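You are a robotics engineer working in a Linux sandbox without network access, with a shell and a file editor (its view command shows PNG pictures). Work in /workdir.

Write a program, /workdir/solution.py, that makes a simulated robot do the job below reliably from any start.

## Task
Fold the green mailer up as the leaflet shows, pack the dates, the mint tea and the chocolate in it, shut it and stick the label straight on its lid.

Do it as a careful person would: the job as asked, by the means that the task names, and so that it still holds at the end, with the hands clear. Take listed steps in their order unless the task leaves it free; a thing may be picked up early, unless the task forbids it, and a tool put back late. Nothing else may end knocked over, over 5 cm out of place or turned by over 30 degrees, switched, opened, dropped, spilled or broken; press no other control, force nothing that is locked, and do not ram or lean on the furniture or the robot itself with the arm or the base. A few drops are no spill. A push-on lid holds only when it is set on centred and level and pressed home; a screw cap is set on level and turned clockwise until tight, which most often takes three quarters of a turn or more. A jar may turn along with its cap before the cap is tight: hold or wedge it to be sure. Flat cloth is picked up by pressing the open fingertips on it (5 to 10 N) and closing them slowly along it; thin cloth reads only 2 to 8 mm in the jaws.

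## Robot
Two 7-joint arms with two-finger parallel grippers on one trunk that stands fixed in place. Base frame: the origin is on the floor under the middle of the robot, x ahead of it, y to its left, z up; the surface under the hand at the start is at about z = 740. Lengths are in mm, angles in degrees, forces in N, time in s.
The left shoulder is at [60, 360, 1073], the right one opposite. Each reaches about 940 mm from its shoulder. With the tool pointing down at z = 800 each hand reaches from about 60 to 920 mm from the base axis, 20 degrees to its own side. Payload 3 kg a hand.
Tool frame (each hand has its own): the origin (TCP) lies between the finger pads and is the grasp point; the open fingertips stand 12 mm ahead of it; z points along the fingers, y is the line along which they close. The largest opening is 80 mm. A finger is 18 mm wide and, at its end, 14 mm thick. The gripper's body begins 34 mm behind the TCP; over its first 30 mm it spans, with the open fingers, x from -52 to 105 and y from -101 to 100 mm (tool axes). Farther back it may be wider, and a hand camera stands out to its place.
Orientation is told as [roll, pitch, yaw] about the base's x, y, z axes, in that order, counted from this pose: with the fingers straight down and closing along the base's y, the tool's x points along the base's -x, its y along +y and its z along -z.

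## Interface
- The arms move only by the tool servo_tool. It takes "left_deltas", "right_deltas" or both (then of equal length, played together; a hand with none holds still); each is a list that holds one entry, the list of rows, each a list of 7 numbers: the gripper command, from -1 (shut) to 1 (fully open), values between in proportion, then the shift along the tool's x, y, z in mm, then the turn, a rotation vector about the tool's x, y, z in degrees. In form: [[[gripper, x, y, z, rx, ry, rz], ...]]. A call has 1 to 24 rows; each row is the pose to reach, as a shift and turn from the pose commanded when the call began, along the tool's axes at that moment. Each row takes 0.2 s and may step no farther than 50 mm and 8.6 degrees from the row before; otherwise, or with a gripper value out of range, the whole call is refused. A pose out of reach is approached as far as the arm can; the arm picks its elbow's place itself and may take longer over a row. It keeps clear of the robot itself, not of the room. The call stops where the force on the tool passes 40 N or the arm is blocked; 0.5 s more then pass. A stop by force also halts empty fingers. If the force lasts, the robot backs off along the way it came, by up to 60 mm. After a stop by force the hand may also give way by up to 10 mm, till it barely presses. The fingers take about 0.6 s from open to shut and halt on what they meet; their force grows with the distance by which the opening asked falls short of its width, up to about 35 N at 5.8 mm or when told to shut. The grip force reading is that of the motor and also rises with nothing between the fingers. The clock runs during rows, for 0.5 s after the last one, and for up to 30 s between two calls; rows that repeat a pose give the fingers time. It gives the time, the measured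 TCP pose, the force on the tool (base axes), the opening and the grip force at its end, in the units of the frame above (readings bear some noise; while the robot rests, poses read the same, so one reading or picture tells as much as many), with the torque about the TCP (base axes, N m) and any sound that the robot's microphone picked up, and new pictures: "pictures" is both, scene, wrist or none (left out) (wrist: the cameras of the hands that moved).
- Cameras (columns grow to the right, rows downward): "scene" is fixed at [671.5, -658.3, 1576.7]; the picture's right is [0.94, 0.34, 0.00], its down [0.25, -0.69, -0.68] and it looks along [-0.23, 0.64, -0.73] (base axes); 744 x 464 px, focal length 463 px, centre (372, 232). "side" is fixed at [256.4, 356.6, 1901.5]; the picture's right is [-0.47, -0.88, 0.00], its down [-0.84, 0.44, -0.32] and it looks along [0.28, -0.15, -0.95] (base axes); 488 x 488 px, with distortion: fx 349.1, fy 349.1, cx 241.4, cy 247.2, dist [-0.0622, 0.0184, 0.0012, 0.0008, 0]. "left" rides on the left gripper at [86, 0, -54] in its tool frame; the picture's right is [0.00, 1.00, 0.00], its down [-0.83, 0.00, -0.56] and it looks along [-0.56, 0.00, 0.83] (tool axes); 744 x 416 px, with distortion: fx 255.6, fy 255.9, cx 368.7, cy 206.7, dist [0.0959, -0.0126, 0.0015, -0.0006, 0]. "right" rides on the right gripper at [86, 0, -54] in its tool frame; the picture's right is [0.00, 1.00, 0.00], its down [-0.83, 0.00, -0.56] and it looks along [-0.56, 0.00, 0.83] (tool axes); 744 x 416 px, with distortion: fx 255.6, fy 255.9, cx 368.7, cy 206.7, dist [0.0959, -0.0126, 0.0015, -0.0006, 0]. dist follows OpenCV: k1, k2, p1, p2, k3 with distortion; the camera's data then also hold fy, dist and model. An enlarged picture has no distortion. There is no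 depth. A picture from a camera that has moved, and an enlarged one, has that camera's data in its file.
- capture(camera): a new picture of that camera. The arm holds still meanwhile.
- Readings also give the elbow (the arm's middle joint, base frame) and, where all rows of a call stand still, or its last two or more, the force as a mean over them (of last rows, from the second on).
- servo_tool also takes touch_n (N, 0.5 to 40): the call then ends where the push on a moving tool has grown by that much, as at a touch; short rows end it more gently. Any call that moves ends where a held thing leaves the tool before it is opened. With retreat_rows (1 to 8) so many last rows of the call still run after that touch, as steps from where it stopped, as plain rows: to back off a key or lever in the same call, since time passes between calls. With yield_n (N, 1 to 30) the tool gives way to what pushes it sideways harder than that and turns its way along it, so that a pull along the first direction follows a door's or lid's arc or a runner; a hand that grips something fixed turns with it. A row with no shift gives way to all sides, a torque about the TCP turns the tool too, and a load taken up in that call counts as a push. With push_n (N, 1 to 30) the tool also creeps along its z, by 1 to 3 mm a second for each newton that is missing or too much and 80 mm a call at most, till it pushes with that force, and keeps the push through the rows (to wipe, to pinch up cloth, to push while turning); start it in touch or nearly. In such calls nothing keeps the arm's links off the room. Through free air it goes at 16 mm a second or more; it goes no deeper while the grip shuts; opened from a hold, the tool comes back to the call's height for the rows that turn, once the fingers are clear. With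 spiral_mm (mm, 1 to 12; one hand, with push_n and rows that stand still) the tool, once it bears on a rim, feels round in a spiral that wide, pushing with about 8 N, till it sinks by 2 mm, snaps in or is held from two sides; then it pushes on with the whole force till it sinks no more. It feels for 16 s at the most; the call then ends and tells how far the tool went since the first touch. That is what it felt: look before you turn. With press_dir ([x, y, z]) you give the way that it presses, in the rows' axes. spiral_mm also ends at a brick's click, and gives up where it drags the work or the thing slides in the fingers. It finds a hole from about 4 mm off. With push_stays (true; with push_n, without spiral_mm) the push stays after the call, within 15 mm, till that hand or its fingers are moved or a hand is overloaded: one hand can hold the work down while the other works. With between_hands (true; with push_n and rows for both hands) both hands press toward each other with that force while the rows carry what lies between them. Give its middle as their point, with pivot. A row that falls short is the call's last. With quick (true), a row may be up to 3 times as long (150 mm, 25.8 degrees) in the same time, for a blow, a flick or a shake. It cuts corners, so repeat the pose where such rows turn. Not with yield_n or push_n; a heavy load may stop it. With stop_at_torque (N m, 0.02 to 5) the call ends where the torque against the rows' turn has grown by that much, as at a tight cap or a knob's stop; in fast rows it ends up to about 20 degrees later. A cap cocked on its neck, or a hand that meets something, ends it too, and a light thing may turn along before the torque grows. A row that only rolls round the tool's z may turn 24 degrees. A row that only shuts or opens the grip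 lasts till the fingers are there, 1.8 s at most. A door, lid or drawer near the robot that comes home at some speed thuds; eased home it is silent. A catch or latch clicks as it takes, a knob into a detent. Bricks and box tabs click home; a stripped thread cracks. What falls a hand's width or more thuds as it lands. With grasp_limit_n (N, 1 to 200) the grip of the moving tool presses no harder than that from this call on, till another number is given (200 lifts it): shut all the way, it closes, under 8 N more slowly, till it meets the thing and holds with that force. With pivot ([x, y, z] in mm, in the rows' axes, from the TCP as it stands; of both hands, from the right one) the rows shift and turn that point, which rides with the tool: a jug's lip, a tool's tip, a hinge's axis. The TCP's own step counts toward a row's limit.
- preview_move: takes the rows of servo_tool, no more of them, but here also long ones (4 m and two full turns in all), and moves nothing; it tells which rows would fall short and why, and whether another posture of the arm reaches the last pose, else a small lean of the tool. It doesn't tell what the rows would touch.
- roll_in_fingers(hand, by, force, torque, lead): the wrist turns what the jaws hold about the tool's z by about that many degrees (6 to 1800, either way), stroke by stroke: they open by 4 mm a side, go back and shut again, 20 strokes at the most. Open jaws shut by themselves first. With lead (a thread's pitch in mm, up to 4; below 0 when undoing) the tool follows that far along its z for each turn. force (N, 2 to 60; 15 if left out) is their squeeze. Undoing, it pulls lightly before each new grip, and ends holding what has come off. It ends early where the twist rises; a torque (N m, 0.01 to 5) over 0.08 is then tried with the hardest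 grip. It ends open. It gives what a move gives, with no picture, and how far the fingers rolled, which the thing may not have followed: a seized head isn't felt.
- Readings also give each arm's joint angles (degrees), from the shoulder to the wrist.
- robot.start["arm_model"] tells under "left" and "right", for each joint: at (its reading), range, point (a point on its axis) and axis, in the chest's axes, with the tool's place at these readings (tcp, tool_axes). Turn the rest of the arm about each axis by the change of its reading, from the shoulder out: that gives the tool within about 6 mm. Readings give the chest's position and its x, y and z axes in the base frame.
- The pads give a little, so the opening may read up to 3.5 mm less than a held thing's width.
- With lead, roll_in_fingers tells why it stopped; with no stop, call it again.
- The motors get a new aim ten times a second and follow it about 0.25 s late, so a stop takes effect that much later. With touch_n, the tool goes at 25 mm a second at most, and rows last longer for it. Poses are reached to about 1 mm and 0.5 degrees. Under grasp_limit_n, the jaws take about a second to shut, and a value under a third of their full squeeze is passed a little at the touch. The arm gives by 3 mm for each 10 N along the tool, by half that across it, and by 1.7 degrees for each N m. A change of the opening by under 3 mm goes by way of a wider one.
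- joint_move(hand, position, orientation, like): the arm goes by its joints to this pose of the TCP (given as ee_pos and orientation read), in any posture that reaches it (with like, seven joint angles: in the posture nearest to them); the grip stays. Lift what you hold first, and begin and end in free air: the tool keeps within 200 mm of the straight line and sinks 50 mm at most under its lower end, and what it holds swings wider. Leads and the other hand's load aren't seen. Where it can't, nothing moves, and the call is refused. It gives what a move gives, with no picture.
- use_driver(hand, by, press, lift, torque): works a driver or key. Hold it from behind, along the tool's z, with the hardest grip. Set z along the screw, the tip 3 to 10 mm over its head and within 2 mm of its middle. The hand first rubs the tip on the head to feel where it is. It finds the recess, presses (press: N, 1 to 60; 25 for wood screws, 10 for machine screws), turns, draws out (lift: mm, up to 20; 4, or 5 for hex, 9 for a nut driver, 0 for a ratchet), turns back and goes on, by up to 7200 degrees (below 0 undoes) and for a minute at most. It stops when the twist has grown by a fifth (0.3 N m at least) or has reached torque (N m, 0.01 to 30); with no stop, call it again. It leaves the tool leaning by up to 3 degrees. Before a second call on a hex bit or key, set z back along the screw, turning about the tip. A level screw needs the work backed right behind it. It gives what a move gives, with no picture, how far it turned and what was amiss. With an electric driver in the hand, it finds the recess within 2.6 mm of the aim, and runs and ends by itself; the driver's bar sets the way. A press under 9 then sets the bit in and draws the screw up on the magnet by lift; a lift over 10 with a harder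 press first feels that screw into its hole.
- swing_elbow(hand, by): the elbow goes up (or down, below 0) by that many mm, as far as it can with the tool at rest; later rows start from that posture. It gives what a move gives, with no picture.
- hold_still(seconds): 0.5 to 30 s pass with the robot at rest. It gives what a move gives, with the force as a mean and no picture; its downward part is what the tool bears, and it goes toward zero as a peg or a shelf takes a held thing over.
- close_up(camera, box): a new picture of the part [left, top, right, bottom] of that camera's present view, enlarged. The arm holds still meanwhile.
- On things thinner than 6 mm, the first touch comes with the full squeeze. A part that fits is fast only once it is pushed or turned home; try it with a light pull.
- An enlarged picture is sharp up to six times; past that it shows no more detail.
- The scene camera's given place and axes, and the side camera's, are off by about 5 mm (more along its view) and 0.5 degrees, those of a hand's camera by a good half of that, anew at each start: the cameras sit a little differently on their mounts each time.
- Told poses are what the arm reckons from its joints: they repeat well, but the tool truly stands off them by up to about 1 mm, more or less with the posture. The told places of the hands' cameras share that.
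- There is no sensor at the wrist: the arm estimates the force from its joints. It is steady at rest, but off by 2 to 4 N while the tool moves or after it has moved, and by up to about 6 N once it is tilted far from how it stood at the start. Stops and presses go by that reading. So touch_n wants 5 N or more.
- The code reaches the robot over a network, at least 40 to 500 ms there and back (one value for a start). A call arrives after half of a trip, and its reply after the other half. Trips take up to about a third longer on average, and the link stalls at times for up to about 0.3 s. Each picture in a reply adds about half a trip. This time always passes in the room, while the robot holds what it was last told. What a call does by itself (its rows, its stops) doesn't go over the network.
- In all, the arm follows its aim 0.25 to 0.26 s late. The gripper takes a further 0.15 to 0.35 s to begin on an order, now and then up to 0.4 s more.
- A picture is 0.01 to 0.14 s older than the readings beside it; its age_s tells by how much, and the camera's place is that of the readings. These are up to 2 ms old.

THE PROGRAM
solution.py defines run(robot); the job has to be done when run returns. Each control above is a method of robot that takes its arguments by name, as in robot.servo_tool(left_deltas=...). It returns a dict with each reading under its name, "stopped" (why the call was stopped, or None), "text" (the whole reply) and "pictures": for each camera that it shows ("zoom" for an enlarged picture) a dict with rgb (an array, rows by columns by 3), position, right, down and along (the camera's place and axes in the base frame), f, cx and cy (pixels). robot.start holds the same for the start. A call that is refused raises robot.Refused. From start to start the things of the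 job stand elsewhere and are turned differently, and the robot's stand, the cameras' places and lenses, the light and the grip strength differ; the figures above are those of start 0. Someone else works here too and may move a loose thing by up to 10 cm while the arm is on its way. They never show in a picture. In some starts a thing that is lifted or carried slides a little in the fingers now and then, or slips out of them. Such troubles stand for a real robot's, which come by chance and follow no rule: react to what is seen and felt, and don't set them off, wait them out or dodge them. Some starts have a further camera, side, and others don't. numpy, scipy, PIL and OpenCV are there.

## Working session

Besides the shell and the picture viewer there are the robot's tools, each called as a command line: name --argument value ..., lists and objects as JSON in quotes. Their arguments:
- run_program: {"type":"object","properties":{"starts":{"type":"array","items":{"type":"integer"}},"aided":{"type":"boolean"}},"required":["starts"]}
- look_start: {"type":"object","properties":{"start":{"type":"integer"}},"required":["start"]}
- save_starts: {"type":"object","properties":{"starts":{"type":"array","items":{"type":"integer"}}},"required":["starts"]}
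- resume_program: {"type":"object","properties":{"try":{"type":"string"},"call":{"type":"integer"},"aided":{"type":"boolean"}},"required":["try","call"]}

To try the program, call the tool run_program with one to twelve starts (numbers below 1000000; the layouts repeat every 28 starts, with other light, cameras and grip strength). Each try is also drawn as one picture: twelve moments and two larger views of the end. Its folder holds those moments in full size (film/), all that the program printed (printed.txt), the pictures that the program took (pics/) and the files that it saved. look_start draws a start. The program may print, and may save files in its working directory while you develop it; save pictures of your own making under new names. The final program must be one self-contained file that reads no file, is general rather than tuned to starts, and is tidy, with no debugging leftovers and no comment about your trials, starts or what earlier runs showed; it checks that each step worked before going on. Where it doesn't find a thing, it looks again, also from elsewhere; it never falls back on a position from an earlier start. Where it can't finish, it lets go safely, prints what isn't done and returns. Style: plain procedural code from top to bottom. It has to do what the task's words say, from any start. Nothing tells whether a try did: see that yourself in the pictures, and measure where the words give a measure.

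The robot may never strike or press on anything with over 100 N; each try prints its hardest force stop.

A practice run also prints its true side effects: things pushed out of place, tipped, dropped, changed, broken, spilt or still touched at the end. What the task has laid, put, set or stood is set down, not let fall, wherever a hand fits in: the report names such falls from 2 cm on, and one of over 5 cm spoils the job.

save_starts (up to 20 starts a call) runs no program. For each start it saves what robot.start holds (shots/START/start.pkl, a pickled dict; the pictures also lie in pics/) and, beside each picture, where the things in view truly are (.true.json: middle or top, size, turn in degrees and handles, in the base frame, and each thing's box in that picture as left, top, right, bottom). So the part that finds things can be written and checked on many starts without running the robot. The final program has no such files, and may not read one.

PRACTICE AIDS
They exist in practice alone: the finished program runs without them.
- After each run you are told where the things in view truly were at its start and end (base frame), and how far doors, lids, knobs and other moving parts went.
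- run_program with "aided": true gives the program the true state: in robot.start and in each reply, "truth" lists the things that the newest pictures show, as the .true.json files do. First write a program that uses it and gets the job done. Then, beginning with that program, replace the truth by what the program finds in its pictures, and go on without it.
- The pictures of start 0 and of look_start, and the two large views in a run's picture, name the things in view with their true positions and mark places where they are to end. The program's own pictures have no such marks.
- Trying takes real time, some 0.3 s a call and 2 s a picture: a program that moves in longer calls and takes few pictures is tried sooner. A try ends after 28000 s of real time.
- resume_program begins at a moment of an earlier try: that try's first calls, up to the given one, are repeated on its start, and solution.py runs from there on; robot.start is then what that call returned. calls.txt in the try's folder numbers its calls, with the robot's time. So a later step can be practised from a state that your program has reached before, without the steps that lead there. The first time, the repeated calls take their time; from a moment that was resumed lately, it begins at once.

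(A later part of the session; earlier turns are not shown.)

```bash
        points = out_of(turn(z=yaw), grid(np.linspace(x0, x1, 9), np.linspace(y0, y1, 9)).reshape(-1, 3))
        cost += ((25 - room.from_tall[cells(places[..., None, :] + points)].min(axis=-1)).clip(0) / 6) ** 2
    for hand, x, y in reaches:
        radius = np.linalg.norm((places + out_of(turn(z=yaw), (x, y, 0)))[..., :2] - SHOULDER[hand], axis=-1)
        cost += ((radius - 770).clip(0) / 6) ** 2 + ((380 - radius).clip(0) / 15) ** 2
    return cost


def obstruction(yaw, margin=20):
    """How badly the mailer itself would fit at each spot, with a margin to the board."""
    points = into(mailer(), placed(panel_poses(known), BOX.owner, BOX.points))[::3]
    index = cells(SPOTS[..., None, :] + out_of(turn(z=yaw), points))
    return (((20 - room.from_tall[index].min(axis=-1)).clip(0) / 4) ** 2
            + (5 * (1 - room.from_board[index].min(axis=-1) / margin).clip(0)) ** 2
            + ((room.edge + 75 - SPOTS[..., 0]).clip(0) / 12) ** 2)


def plan_slide(stage):
    """Poses (x, y, yaw) that lead the mailer to the best place for a stage; none if it stands well."""
    def cost(yaw):
        liking = ((SPOTS[..., 0] - 470) / 60) ** 2 + ((SPOTS[..., 1] - 30) / 150) ** 2 + (yaw / 12) ** 2
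        return liking + obstruction(yaw, 120 if stage == 'lid' else 20) + crowding(SPOTS, yaw, *STAGES[stage])

    away = np.linalg.norm(SPOTS[..., :2] - [known['x'], known['y']], axis=-1)
    costs = {yaw: cost(yaw) for yaw in range(-25, 26, 5)}
    goal = min(costs, key=lambda yaw: costs[yaw].min())
    if cost(wrap(known['yaw'])).flat[away.argmin()] < costs[goal].min() + 2.5:
        return []
    yaws = np.linspace(wrap(known['yaw']), goal, max(9, int(abs(wrap(known['yaw']) - goal) / 5)))[1:]
    effort = 0.1 * (grid(range(-4, 5), range(-4, 5)) ** 2).sum(axis=-1)
    totals = [away ** 2]
    for yaw in yaws:
        totals.append(ndimage.grey_erosion(totals[-1], structure=-effort, mode='nearest') + obstruction(yaw))
    path, onward = [], 100 * costs[goal]
    for yaw, total in zip(yaws[::-1], totals[::-1]):
        spot = SPOTS.reshape(-1, 3)[(total + onward).argmin()]
        path.insert(0, (spot[0], spot[1], yaw))
        onward = 0.001 * ((SPOTS - spot) ** 2).sum(axis=-1) + 1e9 * (abs(SPOTS - spot).max(axis=-1) > 41)
    return path

E
cat > src/50_hold.py <<'E'

# ---------------------------------------------------------------- holding the mailer

def side_of(hand):
    """The side of the mailer that lies toward this hand."""
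    return SIDE[hand] if abs(wrap(known['yaw'])) < 90 else -SIDE[hand]


def park(hand, *way, y=200):
    """Bring a hand to its own side of the mailer, from where its camera sees all of it."""
    s = SIDE[hand]
    frame = shift(max(known['x'], 440), known['y'], known['z']) @ turn(z=np.clip(wrap(known['yaw'], 0, 180), -20, 20))
    settle(hand, *way, at(-20, s * y, 170, 0, 0, s * 15, 80, frame=frame))


def let_go(hand):
    """Put back what the hand carries, draw its fingers out along their length and park it."""
    if hand in rig.put_back and opening(hand) > 10:
        go(hand, by(hand, z=max(0, 170 - tip(hand)[2])), *rig.put_back[hand], step=12)
    rig.put_back.pop(hand, None)
    hold = rig.holds.pop(hand, None)
    if hold in (None, 'front wall'):
        go(hand, by(hand, grip=min(80, opening(hand) + (60 if hold else 12))), wait=2, grasp_limit_n=5)
    way = []
    if tip(hand)[2] < 160 or abs(tip(hand)[1]) < 150:
        clear = shift(0, 0, 25) @ rig.aim[hand] @ shift(0, 0, -10)
        way = [(clear, None), (clear @ shift(0, 0, -75), None)]
    go(hand, by(hand), *way, step=20, grasp_limit_n=200)
    park(hand)


def press_on(hand, hold, x, y, z, force, **posture):
    """Hold the mailer down with two spread fingertips."""
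    if rig.holds.get(hand) == hold:
        return
    for _ in range(3):
        before = mailer()
        settle(hand, at(x, y, z + 90, **posture), at(x, y, z + 45, **posture))
        look()
        if np.linalg.norm(into(before, mailer()[:3, 3])) < 8:
            break
    go(hand, at(x, y, z + 25, **posture), at(x, y, z + 4, **posture), step=8)
    rig.holds[hand] = hold
    bear_down(hand, force, rows=7)


def pinch_front_wall(hand, flip=0):
    """Take the front wall between the fingers, standing it upright as they close."""
    s, start = side_of(hand), min(known['front'], 85)

    def fork(angle, spare=0, above=0):
        cos, sin = unit(angle)
        z = np.interp(angle, (50, 90), (38, 52))
        outer, inner = HEIGHT * cos + 1.5, (z * cos - 1.5) / sin
        return at(-WALL_X - (outer + inner) / 2, s * 60, z + above, flip - s * 90, grip=outer - inner + spare)

    go(hand, fork(start, 40, 80))
    go(hand, fork(start, 40), step=12)
    upright = at(-WALL_X, s * 60, 52, flip - s * 90, lx=max(0, known['front'] - 90), grip=0)
    go(hand, *[fork(angle, 2) for angle in np.arange(start, 80, 12) for _ in range(3)], upright, wait=4)
    rig.holds[hand] = 'front wall'
    if opening(hand) > 8:
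        raise Setback('the front wall is not flat between the fingers')


def slide(hand, path):
    """Lead the mailer over the table by its front wall, as far along the path as the wrist can turn."""
    def length(flip):
        wrist = wrap(known['yaw'] + flip - side_of(hand) * 90, -SIDE[hand] * 80) - wrap(known['yaw'])
        return np.argmin([abs(wrist + yaw + SIDE[hand] * 80) < 120 for _, _, yaw in path] + [False])

    flip = max((0, 180), key=length)
    path = path[:length(flip)]
    settle(OTHER[hand], at(450, -SIDE[hand] * 400, 260, 0, 0, -SIDE[hand] * 20, frame=shift(0, 0, known['z'])))
    pinch_front_wall(hand, flip)
    grasp = np.linalg.inv(mailer()) @ rig.aim[hand]
    go(hand, *[(shift(x, y, known['z'] + 2) @ turn(z=yaw) @ grasp, None) for x, y, yaw in path], step=13, swing=5.5)
    go(hand, by(hand, z=-2), wait=1)
    known.update(zip(('x', 'y', 'yaw'), path[-1]))


def lay_out(attempt):
    """Slide the flat mailer to where its walls can be folded, with its lid away from the robot."""
    for _ in range(4):
        path = plan_slide('walls')
        if not path:
            return
        slide('right', path)
        go('right', *[by('right', x=-x, z=-x / 4, grip=x / 2 + 6) for x in (8, 16, 24, 32) for _ in range(2)])
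        let_go('right')
        park('left')
        look({'front': (30, 80)})
    raise Setback('the mailer did not stay where it was slid')


def hold_front_wall(hand, stage):
    """Bring the mailer to the place for a stage and hold it down by its front wall."""
    if rig.holds.get(hand) == 'front wall':
        return
    path = plan_slide(stage)
    if path:
        slide(hand, path)
    else:
        pinch_front_wall(hand)
    bear_down(hand, 18)
    park(OTHER[hand])
    look()


def hold_side_wall():
    """The right hand holds the box down by the top of its right wall, clear of the lid's way."""
    press_on('right', 'side wall', 0, -105, HEIGHT + 3, 22, yaw=-90, ly=-70, grip=58, point=(-8.8, 0, 9.5))

E
cat > src/60_fold.py <<'E'

# ---------------------------------------------------------------- folding
# A crease springs back by a third or more, so each is bent well past its angle and held for a while.

def require(name, low, high=180):
    if not low <= known[name] <= high:
        raise Setback(f'the {name} stands at {known[name]:.0f} degrees')


def behind_wall(end, s, angle, radius, y, lx=0, skew=0, z=0.7):
    """A shut finger's flat back on the outside of the front (end -1) or back (end 1) wall."""
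    cos, sin = unit(angle)
    return at(end * (WALL_X + radius * cos + HALF_CARD * sin), s * y, z + radius * sin, -s * (90 - skew),
              lx=lx, grip=0, point=(0, -s * end * 15, 12))


def lift_by_edge(hand, end, length, y, skew, squeeze, top):
    """Lift a flat panel by pressing a finger against its cut edge and leading that up an arc."""
    def edge(angle, radius, z=0.7):
        return behind_wall(end, side_of(hand), angle, radius, y, -2 * end, skew, z)

    settle(hand, edge(0, length + 6, 110), edge(0, length + 6, 8))
    go(hand, edge(0, length + 5, -0.8), edge(0, length - squeeze, -0.8), step=2)
    go(hand, *[edge(angle, length - squeeze) for angle in (3, 6, *range(10, top + 1, 10))], step=8)
    dwell(2)
    go(hand, edge(0.8 * top, length - squeeze / 2), edge(0.6 * top, length), edge(0.4 * top, length + 3),
       edge(0.4 * top, length + 15), step=10)
    park(hand, by(hand, z=90))


def raise_front_wall(attempt):
    def cost(choice):
        hand, y = choice
        s = side_of(hand)
        zones = [(-245, -120, s * (y - 22), s * (y + 22)), (-160, -120, s * y, s * (y + 105))]
        return (crowding(mailer()[:3, 3], known['yaw'], zones, [(hand, -145, s * y), (OTHER[hand], 110, -s * 35)])
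                + y / 40 + SIDE[hand] * wrap(known['yaw'], 0, 180) / 50)

    if known['front'] < 35:
        hand, y = min([(hand, y) for hand in SIDE for y in (40, 65, 88)], key=cost)
        press_on(OTHER[hand], 'base', 0, side_of(hand) * (y - 75), 3, 26, lx=38, grip=80, point=(-7.5, 0, 11))
        look()
        lift_by_edge(hand, -1, HEIGHT, y, 0, (10, 12, 8)[attempt % 3], 90)
        let_go(OTHER[hand])
        look({'front': (0, 70)})
    require('front', 35)


def raise_back_wall(attempt):
    if known['back'] < 9:
        press_on('left', 'base', -20, 20, 3, 26, lx=14, grip=80)
        look()
        lift_by_edge('right', 1, 154, 126, 19, (7, 9, 5)[attempt % 3], 50)
        let_go('left')
        look({'back': (0, 36), 'lid': (-9, 21)})
    require('back', 9)


def hold_left_flap():
    press_on('left', 'flap', 0, 210, 3, 28, yaw=-90, ly=8, grip=72)


def fold_back_wall(attempt):
    """Lead the tuck flap's end over, slide down the lid and bend the back wall far forward."""
    def end(angle, out, z):
        x, up = (HEIGHT + LID_DEPTH + TUCK_DEPTH - 1) * unit(angle)
        return at(WALL_X + x + out, 20, up + z, 90, grip=0, point=(0, 15, 12))

    def wall(angle, radius, lx):
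        return behind_wall(1, -1, angle, radius, -20, lx)

    hold_left_flap()
    look()
    start, top = known['back'] + 0.7 * known['lid'] + 0.3 * known['tuck'], 158 + 3 * attempt
    over = [(90, 220, 0), (100, 220, 8), (110, 220, 16), (120, 220, 24), (130, 215, 30), (130, 80, 30), (130, 64, 28)]
    go('right', at(100, -200, 290, 90, grip=0), end(start, 12, 50), end(start, 12, -14))
    go('right', *[end(angle, -4 if angle < 60 else 0, -15) for angle in np.arange(start, 85, 10)],
       *[wall(*place) for place in over], step=13)
    go('right', *[wall(angle, 64, 22) for angle in (132, 136, 140)], step=3)
    go('right', *[wall(angle, 64, 22) for angle in (145, 150, 154, top)], step=1)
    dwell(8)
    back = [(148, 64, 22), (135, 64, 28), (130, 80, 30), (125, 150, 34), (120, 215, 28), *over[2::-1]]
    go('right', *[wall(*place) for place in back], end(80, 0, -15), end(76, 5, -15), step=13.5)
    park('right', by('right', z=55), at(60, -200, 280, 60))
    known.update(back=84.0, lid=0.0)
    look({'back': (60, 96), 'left back ear': (-45, 0), 'right back ear': (-45, 0)})
    require('back', 79)


def fold_front_wall(attempt):
    def wall(angle, radius=60, out=0, z=0):
        cos, sin = unit(angle)
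        return at(-(WALL_X + radius * cos + HALF_CARD * sin + out), 0, radius * sin + HALF_CARD * (1 - cos) + z,
                  lx=-12, grip=40, point=(-8.8, 0, 9.5))

    hold_left_flap()
    start = known['front']
    go('right', wall(start, HEIGHT, 16, 70), wall(start, HEIGHT, 10, -10))
    go('right', *[wall(angle, HEIGHT, -3, -12) for angle in np.arange(start, 75, 10)],
       *[wall(angle) for angle in (80, 90, 100, 110, 120, 130, 138)], step=6)
    go('right', wall(143), wall(148 + 4 * attempt), step=1)
    dwell(6)
    go('right', *[wall(angle) for angle in range(140, 60, -10)], step=13.5)
    park('right', by('right', z=60))
    known.update(front=88.0)
    look({'front': (60, 102), 'left front ear': (-36, 0), 'right front ear': (-36, 0)})
    require('front', 83)


def fold_ears(attempt, hand):
    """Break each ear's crease between the fingers, then push both ears in together."""
    def fork(x, y, grip, z=11.3):
        return at(x, s * y, z, s * 90, ly=s * 52, grip=grip)

    s, ears = SIDE[hand], [f'{hand} front ear', f'{hand} back ear']
    hold_front_wall(OTHER[hand], hand)
    go(hand, at(-20, s * 230, 130, s * 20, ly=s * 25, grip=80), fork(-28, 185, 80, 60), fork(-28, 165, 80, 20))
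    for end, ear in zip((-1, 1), ears):
        if known[ear] < 40:
            go(hand, fork(end * 42, 158, 80), fork(end * 42, 136, 80), fork(end * 28, 139, 80), step=8)
            closing = (141, 70), (141, 60), (140, 50), (139, 42), (138, 34), (136, 26), (134, 18), (131, 10)
            go(hand, *[fork(end * 28, y, grip) for y, grip in closing],
               fork(end * 24, 126, 10), fork(end * 20, 123, 10), wait=5)
            go(hand, *[fork(end * 20, 123, 36)] * 3, fork(end * 22, 158, 36), fork(end * 10, 158, 80), step=10)
    go(hand, fork(0, 158, 80), fork(0, 132, 80), step=10)
    go(hand, *[fork(0, y, grip) for y, grip in ((130, 70), (128, 60), (125, 50), (121, 40), (116, 30), (83, 30))], step=4)
    dwell(5)
    go(hand, fork(0, 160, 30), fork(0, 190, 80, 70), step=15, wait=2)
    known.update(dict.fromkeys(ears, 75.0))
    look(dict.fromkeys(ears, (-30, 105)))
    for ear in ears:
        require(ear, 55)


def raise_side_wall(attempt, hand):
    """The holding hand lifts the mailer so that the other gets under the side flap and bends it up."""
    def under(angle, radius, z=0):
        cos, sin = unit(angle)
        return at(-30, s * (WALL_Y + radius * cos + HALF_CARD * sin), z + radius * sin, s * 90,
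                  ly=s * 52, grip=0, point=(6.5, 0, 12))

    s, holder, outer = SIDE[hand], OTHER[hand], f'{hand} outer'
    hold_front_wall(holder, hand)
    if known[outer] < 18:
        held = measured(holder)
        grasp = shift(*tip(holder))
        tilt = mailer() @ shift(0, 0, 30) @ grasp @ turn(s * 4, 5) @ np.linalg.inv(mailer() @ grasp)
        settle(holder, (tilt @ held, None), step=8, swing=2)
        go(holder, (tilt @ held, None))
        go(hand, under(0, 175, 100), under(0, 162, 42), step=20)
        go(hand, under(0, 158, 38), under(0, 138, 38), step=8)
        move({holder: [(shift(0, 0, 2) @ held, None)], hand: [under(20, 140)]}, step=5, swing=2)
        bear_down(holder, 18)
        go(hand, *[under(angle, 140 - angle / 10) for angle in (30, 40, 50, 60, 70, 78)], step=10)
        dwell(2)
        go(hand, *[under(angle, 135) for angle in (60, 50, 40, 30)], under(30, 175), step=13)
        park(hand, by(hand, z=70), y=280)
        known[outer] = 30.0
        look({outer: (0, 54), f'{hand} inner': (0, 45)})
    require(outer, 18)


def roll_side_wall(attempt, hand):
    """Stand the side wall up, roll its inner wall in over the ears and press the tab into its slot."""
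    def push(y, z, ly=-2):
        return at(-18, s * y, z, ly=s * ly, grip=80, point=(0, -s * 55, 12))

    def end(angle, out, z):
        return push(*(WALL_Y + out, z) + 149 * unit(angle))

    def rolled(angle):
        crest = (WALL_Y, HALF_CARD) + HEIGHT * unit(91) + 7 * unit(91 + angle / 2)
        return push(*crest + 50 * unit(91 + angle) + HALF_CARD * unit(1 + angle), ly=0)

    def astride(z, grip):
        return at(-12, s * 100, z, grip=grip)

    s, (outer, rim, inner) = SIDE[hand], [f'{hand} {name}' for name in ('outer', 'rim', 'inner')]
    hold_front_wall(OTHER[hand], hand)
    start = known[outer] + (known[rim] + known[inner]) / 2
    go(hand, end(start, 12, 40), end(start, 12, -18))
    go(hand, *[end(angle, -3 if angle < 60 else 0, -19) for angle in np.arange(start, 85, 10)], push(104.5, 130), step=8)
    go(hand, *[rolled(angle) for angle in range(15, 110, 15)], step=5)
    go(hand, *[astride(z, grip) for z, grip in ((55, 78), (45, 66), (38, 50), (36, 35), (36, 20), (36, 0))], step=3, wait=4)
    go(hand, astride(31, 0), step=2)
    go(hand, by(hand), wait=10, push_n=22, grasp_limit_n=7)
    go(hand, by(hand, grip=40), wait=3, grasp_limit_n=200)
    settle(hand, astride(95, 40), at(0, s * 99.5, 90, grip=0), step=13)
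    go(hand, at(0, s * 99.5, 81), step=4)
    go(hand, by(hand), wait=7, push_n=12)
    park(hand, by(hand, z=50))
    known.update({outer: 89.0, rim: 90.0, inner: 90.0, f'{hand} front ear': 89.0, f'{hand} back ear': 89.0})
    look({outer: (50, 92)})
    require(outer, 85)

E
cat > src/70_lid.py <<'E'

def beside_lid(s, behind, y, up, grip=0, roll=0, lean=90, point=TIP):
    """The hand lies level beside the upright lid, `behind` its plane and `up` from the table along it."""
    slope = known['back'] + known['lid']
    x, z = lid_hinge() + (up - HEIGHT) * unit(slope) + behind * unit(slope - 90)
    return at(x, s * y, z, s * 90, lx=90 - slope - roll, ly=s * lean, grip=grip, point=point)


def lid_hinge():
    return (WALL_X, HALF_CARD) + HEIGHT * unit(known['back'])


def fold_wing(attempt, hand):
    def arc(angle):
        y, ahead = 52 * unit(angle) + HALF_CARD * unit(angle - 90)
        return beside_lid(s, -ahead, 92 + y, 130, lean=lean, point=(0, s * 15, 12))

    def finger(behind, y):
        return beside_lid(s, behind, y, 130, lean=lean)

    s, wing, lean = SIDE[hand], f'{hand} wing', 90 if hand == 'left' else 80
    if hand == 'left':
        hold_side_wall()
    else:
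        hold_front_wall('left', 'right')
    go(hand, beside_lid(s, 30, 200, 240, lean=50), finger(30, 190), finger(28, 144), step=25)
    go(hand, *[arc(angle) for angle in range(0, 91, 10)], finger(-55, 80), finger(-48, 56),
       finger(-22 + 2 * attempt, 56), step=5)
    dwell(5)
    go(hand, finger(-50, 56), finger(-55, 100), finger(-55, 150), step=10, wait=2)
    known[wing] = 93.0
    look({wing: (60, 114)})
    require(wing, 91 - attempt)


def fold_tuck(attempt):
    def pinch(angle, y, grip):
        up, ahead = 42 * unit(angle)
        return beside_lid(1, -ahead, y, HEIGHT + LID_DEPTH + up, grip, roll=angle)

    hold_side_wall()
    start = known['tuck']
    go('left', at(0, 190, 200, grip=50), pinch(start, 150, 50), pinch(start, 62, 50), step=25)
    go('left', pinch(start, 62, 0), wait=3)
    go('left', *[pinch(angle, 62, 0) for angle in np.linspace(start, 100, 17)])
    dwell(3)
    go('left', *[pinch(angle, 62, 0) for angle in range(96, 59, -6)], *[pinch(60, 62, 40)] * 4)
    go('left', pinch(60, 140, 40), step=13, wait=2)
    known['tuck'] = 56.0
    look({'tuck': (0, 90), 'left wing': (-21, 9)})
    require('tuck', 42, 80)


def open_lid(attempt):
    """Bend the lid far back by its wing, to make room for the hand that packs."""
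    def edge(angle, out=63.5, y=70):
        x, z = (60, 74) + 57 * unit(angle) + out * unit(angle + 90)
        return at(x, y, z, 90, lx=-angle, ly=90, grip=0, point=(-8.8, 0, 12))

    hold_side_wall()
    go('left', edge(83, 78, 130), edge(83, 78), step=13)
    go('left', *[edge(angle) for angle in (83, *range(70, -11, -10))], step=6)
    dwell(4)
    go('left', *[edge(angle) for angle in (0, 10, 20, 30)], edge(30, 80), edge(30, 80, 140), step=10)
    park('left')
    known['lid'] = -60.0
    look({'lid': (-81, 0)})
    require('lid', -90, -48)


# ---------------------------------------------------------------- packing

GRIP_OFFSET = 44  # a good is taken by one end, so that its other end dips to the box's floor
SOFT_GRIP = 5


def in_box(frame):
    x, y, _ = into(mailer(), frame[:3, 3])
    return abs(x) < WALL_X - 15 and abs(y) < WALL_Y - 45


def seek_good(name):
    """Look for a good from high up, at one place after the other."""
    for x, y in (room.places[name][:2, 3], (known['x'], known['y'] + 60), (500, 350), (620, 450)):
        settle('left', by('left', z=max(0, 200 - tip('left')[2])),
               at(np.clip(x, 420, 640), y, 260, -45, 14, -14, 80, frame=shift(0, 0, known['z'])))
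        frame = find_good([picture('left')], name, (x, y), 260, 25)
        if frame is not None:
            return frame
    raise Setback(f'the {name} was not found')


def over_good(name, lean):
    """Bring the open hand down over a good until it stays put; gives the frame in which to take it."""
    frame = room.places[name]
    for height in (130, 55, 55, 55, 55, 55):
        x, y, z = frame[:3, 3]
        bearing = np.degrees(np.arctan2(y - SHOULDER['left'][1], x - SHOULDER['left'][0]))
        grasp = shift(x, y, z) @ turn(z=wrap(yaw_of(frame), bearing - 30, 180) + 90)
        way = [at(0, GRIP_OFFSET / 2, up, -90, grip=80, frame=grasp) for up in (190, height)]
        near = np.linalg.norm(rig.aim['left'][:2, 3] - (x, y)) < 50
        settle('left', *(way[1:] if near else [by('left', z=max(0, 190 - tip('left')[2])), *way]))
        found = find_good([picture('left')], name, (x, y), 110, 14)
        frame = room.places[name] = seek_good(name) if found is None else found
        if in_box(frame):
            return None
        if height < 100 and np.linalg.norm(frame[:2, 3] - (x, y)) < 6 and found is not None:
            return shift(*frame[:3, 3]) @ turn(z=wrap(yaw_of(frame) + 90, yaw_of(grasp), 180))
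    raise Setback(f'the {name} does not stay put')


def pack(attempt, name):
    def take(z, grip):
        return at(0, GRIP_OFFSET, z, -90, ly=lean, grip=grip, frame=grasp)

    def put(z, grip=0):
        return at(3, GRIP_OFFSET, z, -90, grip=grip)

    def check_grip():
        if abs(opening('left') - width) > 8:
            raise Setback(f'the {name} is not in the fingers')

    layer, width = list(GOODS).index(name), GOODS[name][1]
    lean, depth = (15, 6, 0)[layer], (36, 36, 40)[layer]
    hold_side_wall()
    grasp = over_good(name, lean)
    if grasp is None:
        return
    go('left', take(28, 62), step=13)
    go('left', take(4, 62), step=5)
    go('left', take(4, 0), wait=7, grasp_limit_n=SOFT_GRIP)
    check_grip()
    rig.put_back['left'] = [take(150, None), take(6, None)]
    go('left', take(20, 0), take(150, 0), step=20)
    check_grip()
    go('left', at(-10, 170, 160, -90), put(150), step=25, wait=1)
    check_grip()
    look()
    go('left', put(100), step=13)
    go('left', put(depth), step=5)
    check_grip()
    rig.put_back.clear()
    go('left', put(depth, width + 7), wait=5)
    go('left', put(100, None), step=8, grasp_limit_n=200)
    settle('left', at(-5, 0, 190, -90, ly=-10, grip=80))
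    frame = find_good([picture('left')], name, mailer()[:2, 3], 110, 30, [3 + GOODS_HEIGHT * layer])
    if frame is None or not in_box(frame):
        raise Setback(f'the {name} is not in the box')


# ---------------------------------------------------------------- shutting

def shut_lid(attempt):
    """Raise the lid, take lid and tuck flap as a roof between the fingers, lead the flap in, press."""
    def hinge(angle):
        return np.array([np.interp(angle, (20, 80), (60, 50)), HEIGHT + HALF_CARD])

    def peg(angle, y=72, above=0):
        x, z = hinge(angle) + 78 * unit(angle) + np.interp(angle, (10, 30, 80, 105), (13, 17, 17, 11)) * unit(angle - 90)
        return at(x, y, z + above, 90, lx=np.interp(angle, (25, 100), (0, 75)), ly=90, grip=0)

    def roof(angle, below_ridge, roll, lean=90):
        x, z = hinge(angle) + (LID_DEPTH - below_ridge) * unit(angle) + HALF_CARD * unit(angle - 90)
        return at(x, 66, z, 90, lx=roll, ly=lean, grip=54, point=(-8.8, -27, 12))

    park('left')
    let_go('right')
    hold_side_wall()
    look()
    go('left', at(20, 160, 200, grip=0), peg(10, 140, 100), peg(10, 125), step=25)
    go('left', *[peg(angle) for angle in range(10, 111, 10)], step=10)
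    go('left', roof(105, 20, 75), step=5, wait=1)
    known.update(back=89.0, lid=10.0)
    look({'lid': (-12, 24)})
    go('left', *[roof(*place) for place in ((108, 20, 50), (111, 22, 29), (116, 30, 17), (122, 38, 7), (128, 46, -3),
                                            (133, 50, -7), (140, 51, -12), (147, 52, -16), (153, 52, -18))], step=3, swing=5)
    go('left', roof(158, 46, -14, 88), roof(164, 40, -6, 85), roof(170, 38, 0, 82), step=2)
    del rig.holds['right']
    settle('right', by('right', z=15), by('right', y=-40, z=60), step=13)
    go('right', at(-40, -100, 160, grip=0), at(-40, -60, 160, 90), at(-38, -20, 115, 90), step=25)
    go('right', at(-38, -20, 84, 90), step=3)
    go('left', by('left', z=20), by('left', y=100, z=90), step=20)
    go('right', by('right'), wait=20, push_n=14)
    park('left')
    go('right', by('right', z=20), step=1.5)
    park('right', by('right', z=60))
    known.update(back=90.0, lid=91.0, tuck=88.0)
    look({'lid': (40, 94)})
    require('lid', 86)

E
cat > src/80_label.py <<'E'

# ---------------------------------------------------------------- the label

LABEL_Y = -15  # its place on the lid
LID_TOP = HEIGHT + 2.5


def corner_pinch(slant):
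    """The tool, in the label's frame, with its pads flat on the label's near right corner."""
    return at(0, -LABEL_PINCH, 0, -90, lx=-90, frame=shift(0, -LABEL_PINCH, 0) @ turn(z=slant) @ shift(0, LABEL_PINCH, 0))[0]


def take_label():
    """Pinch the corner that stands out from the feeder; gives the slant of the fingers to the label."""
    def reach(back, z, grip):
        return at(-back, 0, z, -90, lx=-55, grip=grip, frame=frame @ shift(0, -LABEL_PINCH, 0) @ turn(z=slant))

    frame = room.places['label']
    for height, span in ((130, 130), (260, 300), (130, 130)):
        settle('right', at(40, 0, height, lx=15, grip=80, frame=shift(*frame[:3, 3])))
        views = [picture('right')]
        found = find_label(views, frame[:2, 3], span)
        if found is not None:
            frame = room.places['label'] = found
            if height < 200:
                break
    frame = fit_label(views, frame, (10, 10, 1, 0.01, 0.01, 10))[1]
    x, y = frame[:2, 3] - SHOULDER['right']
    slant = np.clip(np.degrees(np.arctan2(y, x)) + 25 - yaw_of(frame), 45, 55)
    settle('right', at(-20, -60, 120, 0, ly=-35, grip=24, frame=shift(*frame[:3, 3])), reach(45, 55, 24), step=25)
    frame = fit_label(views + [picture('right')], frame, (5, 5, 1, 0.01, 0.01, 3))[1]
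    go('right', reach(35, 3, 24), step=13)
    go('right', reach(0, 1, 24), step=5)
    go('right', *[reach(0, 1, 0)] * 3, reach(0, 25, 0), step=2)
    go('right', reach(5, 85, 0), step=10)
    return slant


def stick_label(attempt):
    """Lay the label's far edge on the lid, pin it with the left hand and draw the right one away."""
    def held(slope, tilt, above=0):
        chord = 35 + LABEL_PINCH - 2.4 * np.radians(1.6 * max(0, tilt - slope)) ** 2
        x, z = (35, LID_TOP + above) + chord * unit(180 - slope)
        return mailer() @ shift(x, LABEL_Y, z) @ turn(y=tilt)

    def pin(z):
        return at(34, LABEL_Y + 12, z, -90, ly=20, grip=0)

    look()
    settle('left', at(70, 80, 170, -135, lx=18, ly=18, grip=80))
    grasp = corner_pinch(take_label())
    settle('right', (held(54, 48, 50) @ grasp, None), (held(54, 48, 12) @ grasp, None), step=25)
    views = [picture('left')]
    known.update(fit(BOX, views, known, {'x': 3, 'y': 3, 'yaw': 2}))
    x, y, _, _, _, yaw = fit_label(views, held(54, 54, 12), (8, 8, 1, 2, 5, 15))[0]
    grasp = np.linalg.inv(shift(x, y, 0) @ turn(z=yaw)) @ grasp
    go('right', *[(held(*place) @ grasp, None) for place in ((54, 48, 6), (53, 48), (43, 51), (34, 55), (25, 58))], step=2)
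    go('left', pin(150), pin(100), step=20)
    go('left', pin(LID_TOP + 7), step=5)
    bear_down('left', 10, rows=7)
    go('right', by('right', grip=8), wait=4)
    go('right', by('right', x=-8, y=-32), step=2)
    park('right', by('right', y=-120, z=80))
    park('left', by('left', z=40))


def press_label(attempt):
    """Press the whole label on with the fingertips, and measure how it lies."""
    look({'lid': (79, 94)})
    lid = panel_poses(known)[list(PANELS).index('lid')]
    flat = mailer() @ shift(-LABEL_PINCH, LABEL_Y, LID_TOP)
    (_, _, _, _, _, skew), frame = fit_label([picture(hand) for hand in SIDE], flat, (8, 8, 2, 2, 3, 10))
    middle = into(mailer(), out_of(frame, (LABEL_PINCH, 0, 0)))
    settle('right', by('right', y=-100))
    settle('left', at(middle[0] + 27, middle[1], LID_TOP + 20, grip=0))
    for grip in (0, 34):
        for x in middle[0] + np.linspace(27, -27, 5):
            top = into(mailer(), out_of(lid, (2 * WALL_X + HEIGHT - x, 0, 0)))[2]
            go('left', *[at(x, middle[1], top + z, grip=grip) for z in (7, 7, 0, -5, -5, -5, 7)], step=13)
    park('left', by('left', z=60))
    look({'lid': (79, 94)})
    require('lid', 86)
    print(f'The label lies {abs(skew):.1f} degrees off square.')

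E
cat > src/90_run.py <<'E'

# ---------------------------------------------------------------- the job

def free_hands(attempt):
    for hand in list(rig.holds):
        let_go(hand)
    look()


def make_room_for_lid(attempt):
    park('right', by('right', y=-60, z=60))
    free_hands(attempt)
    if plan_slide('lid'):
        hold_front_wall('left', 'lid')
        free_hands(attempt)


STEPS = [
    ('finding the things', 3, survey),
    ('raising the front wall', 8, raise_front_wall),
    ('laying the mailer out', 3, lay_out),
    ('raising the back wall', 8, raise_back_wall),
    ('folding the back wall', 3, fold_back_wall),
    ('folding the front wall', 3, fold_front_wall),
    ('changing hands', 2, free_hands),
    ('folding the left ears', 3, fold_ears, 'left'),
    ('raising the left wall', 3, raise_side_wall, 'left'),
    ('rolling the left wall in', 3, roll_side_wall, 'left'),
    ('changing hands', 2, free_hands),
    ('folding the right ears', 3, fold_ears, 'right'),
    ('raising the right wall', 3, raise_side_wall, 'right'),
    ('rolling the right wall in', 3, roll_side_wall, 'right'),
    ('folding the right wing', 3, fold_wing, 'right'),
    ('making room for the lid', 3, make_room_for_lid),
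    ('folding the tuck flap', 3, fold_tuck),
    ('folding the left wing', 3, fold_wing, 'left'),
    ('opening the lid wide', 3, open_lid),
    *[(f'packing the {name}', 6, pack, name) for name in GOODS],
    ('shutting the lid', 3, shut_lid),
    ('sticking the label on', 3, stick_label),
    ('pressing the label down', 2, press_label)]


def clear_away():
    for hand in sorted(SIDE, key=lambda hand: hand in rig.holds):
        for _ in range(3):
            try:
                let_go(hand)
                break
            except (Setback, rig.robot.Refused):
                rig.put_back.clear()


def perform(what, tries, step, *arguments):
    """Do one step; after a setback let go, look afresh and try again. Tells whether it worked."""
    for attempt in range(tries):
        try:
            if attempt and step is not survey:
                look()
            step(attempt, *arguments)
            return True
        except (Setback, rig.robot.Refused) as setback:
            print(f'Setback in {what}: {setback}')
            clear_away()
    return False


def run(robot):
    rig.robot, rig.reply = robot, robot.start
    for hand in SIDE:
        rig.aim[hand], rig.grip[hand] = measured(hand), opening(hand)
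    for index, step in enumerate(STEPS):
        if not perform(*step):
            print('Not done:', '; '.join(step[0] for step in STEPS[index:]))
            return
    print('The mailer is folded, packed, shut and labelled.')
E
cat > dev.py <<'E'

# ======== DEV WRAPPER ========
import pickle as _pk, json as _js, time as _tm, builtins as _bi, traceback as _tb, base64 as _b64, zlib as _zl
_D=SimpleNamespace(n=0,T={},seen=set(),L=open('log.txt','w',buffering=1),V=open('views.pkl','wb'),TR=open('trace.jsonl','w',buffering=1),k=0,step=0,views=[],fresh={},nv=0)
def print(*a): _bi.print(*a,file=_D.L)
_NAME={'front':'front wall','back':'back wall','lid':'lid','tuck':'tuck flap'}
for _h in SIDE: _NAME.update({f'{_h} front ear':f'{_h} front ear',f'{_h} back ear':f'{_h} back ear',f'{_h} wing':f'{_h} lid wing',f'{_h} outer':f'{_h} outer wall',f'{_h} rim':f'{_h} wall top',f'{_h} inner':f'{_h} inner wall'})
_sh=lambda n:''.join(w[0] for w in n.split()).upper()
class _Spy:
    def __init__(s,r): s.r=r; s.Refused=r.Refused; s.start=r.start
    def __getattr__(s,name):
        def call(**kw):
            r=getattr(s.r,name)(**kw); _D.n+=1
            t=r.get('truth') or []; t=t['things'] if isinstance(t,dict) else t
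            if name in('capture','close_up'): _D.fresh.update({x['name']:x for x in t})
            else: _D.fresh={x['name']:x for x in t}
            _D.T.update(_D.fresh)
            if 'left_ee_pos' in r and name!='capture':
                w=[f'{f.name}:{f.lineno}' for f in _tb.extract_stack() if 'solution' in f.filename and f.name not in('go','move','call','run','perform','settle','<module>')]
                _bi.print(_js.dumps(dict(n=_D.n,step=_D.step,where=w,known={k:round(float(known[k]),1) for k in('x','y','z','yaw')},**{k:v for k,v in r.items() if k not in('pictures','arm_model','text','n')}),default=lambda a:np.asarray(a).tolist()),file=_D.TR)
                if r.get('stopped') or 'out of reach' in r['text']: print(f'  ![{_D.n}]',w,str(r.get('stopped') or [l for l in r['text'].split('\n') if 'reach' in l])[:130])
                if r.get('heard'): print(f'  heard[{_D.n}]',w[-1:],r['heard'])
            return r
        return call
_picture=picture
def picture(hand):
    v=_picture(hand); v.id=_D.nv; _D.nv+=1
    s={**v.shot,'rgb':cv2.imencode('.png',np.asarray(v.shot['rgb']))[1]}
    _pk.dump(('view',v.id,dict(hand=hand,shot=s,hands=v.hands,truth=dict(_D.fresh),n=_D.n,step=_D.step,known=dict(known))),_D.V); _D.V.flush(); return v
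def _cmp(tag,names=()):
    T=_D.fresh; m=T.get('green mailer'); s=f'  [{_D.n}] v{_D.nv-1} {tag} ({known["x"]:.0f},{known["y"]:.0f},{known["yaw"]:.0f})'
    if m: s+=f' err({known["x"]-m["centre"][0]:.1f},{known["y"]-m["centre"][1]:.1f},{wrap(known["yaw"]-m["yaw"]-90):.1f})'+(f' tilt{m["tilt"]}' if m['tilt'] else '')
    for n,k in _NAME.items():
        t=T.get('green mailer '+k)
        if n in names or (t and abs(t['now']-known[n])>4 and 'rim' not in n): s+=f' {_sh(n)}={known[n]:.0f}'+(f'/{t["now"]:.0f}' if t else '')
    print(s)
_measure=measure
def measure(views,values,doubts):
    r=_measure(views,values,doubts); _D.q.append(round(r[1],2)); return r
_look=look
def look(doubts=None,*a,**k):
    before=dict(known); _D.q=[]
    try: _look(doubts,*a,**k)
    finally:
        _pk.dump(('look',_D.nv-1,dict(before=before,after=dict(known),doubts=doubts,truth=dict(_D.fresh),step=_D.step)),_D.V); _D.V.flush()
        _cmp('q'+'>'.join(map(str,_D.q)),doubts or ())
_fit_label=fit_label
def fit_label(views,frame,spread):
    _pk.dump(('label',_D.nv-1,dict(ids=[v.id for v in views],frame=frame,spread=spread,known=dict(known))),_D.V)
    r=_fit_label(views,frame,spread); t=_D.fresh.get('label')
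    print(f'  label v{_D.nv-1}',np.round(r[0],1).tolist(),t and ('err',np.round(out_of(r[1],(LABEL_PINCH,0,0))-t['centre'],1).tolist(),round(yaw_of(r[1])-t['yaw']-90,1))); return r
_find_good=find_good
def find_good(views,name,*a):
    r=_find_good(views,name,*a); t=_D.fresh.get(name) or _D.T.get(name)
    if r is None: print(f'  {name} v{_D.nv-1} NONE',t and t['centre'])
    elif t:
        e=np.r_[r[:3,3]+[0,0,8]-t['centre'],wrap(yaw_of(r)-t['yaw'],0,180)]
        if abs(e).max()>2.5: print(f'  {name} v{_D.nv-1} err',e.round(1).tolist())
    return r
_perform=perform
def perform(what,tries,step,*a):
    _pk.dump(dict(n=_D.n,step=_D.step,known=known,room=vars(room),rig={k:v for k,v in vars(rig).items() if k not in('robot','reply')}),open(f'state{_D.step}.pkl','wb'))
    print(f'#{_D.step} [{_D.n}] t={rig.reply["clock"]:.0f} {what}')
    r=_perform(what,min(tries,_TRIES),step,*a); _D.step+=1; return r
_run=run
def run(robot):
    if _STATE:
        s=_pk.loads(_zl.decompress(_b64.b64decode(_STATE))); known.update(s['known']); vars(room).update(s['room']); vars(rig).update(s['rig']); _D.n=s['n']; _D.step=s['step']
        rig.robot,rig.reply=_Spy(robot),robot.start
        for st in STEPS[_D.step:_STOP]:
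            if not perform(*st): print('GAVE UP'); break
    else:
        STEPS[:]=STEPS[:_STOP]; _run(_Spy(robot))
    print('END t=',rig.reply['clock'])
E
cat > mk.py <<'E'
"""mk.py final | [stop=N] [tries=N] [from=RUN:STEP]"""
import sys,glob,pickle,zlib,base64,numpy as np
a=dict(x.split('=') for x in sys.argv[1:] if '=' in x)
s=''.join(open(f).read() for f in sorted(glob.glob('/workdir/src/*.py')))
if 'final' not in sys.argv:
    st=None
    if 'from' in a:
        r,k=a['from'].split(':'); d=glob.glob(f'/workdir/runs/{r}*')[0]; x=pickle.load(open(f'{d}/state{k}.pkl','rb'))
        x['room']={k:(v.round().astype(np.int16) if isinstance(v,np.ndarray) and v.ndim==2 and v.size>100 else v) for k,v in x['room'].items()}
        st=base64.b64encode(zlib.compress(pickle.dumps(x))).decode(); print('resume',d.split('/')[-1],'call',x['n'])
    s+=open('/workdir/dev.py').read()+f"_STOP={a.get('stop',99)}; _TRIES={a.get('tries',9)}; _STATE={st!r}\n"
    if 'add' in a: s+=open(a['add']).read()
open('/workdir/solution.py','w').write(s); compile(s,'solution.py','exec')
E
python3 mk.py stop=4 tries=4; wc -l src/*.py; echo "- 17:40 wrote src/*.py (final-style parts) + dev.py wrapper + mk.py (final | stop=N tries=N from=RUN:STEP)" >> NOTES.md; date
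```

```text
  189 src/10_base.py
  227 src/20_vision.py
  158 src/30_find.py
   90 src/40_room.py
  113 src/50_hold.py
  195 src/60_fold.py
  190 src/70_lid.py
   84 src/80_label.py
   76 src/90_run.py
 1322 total
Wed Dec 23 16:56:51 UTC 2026
```

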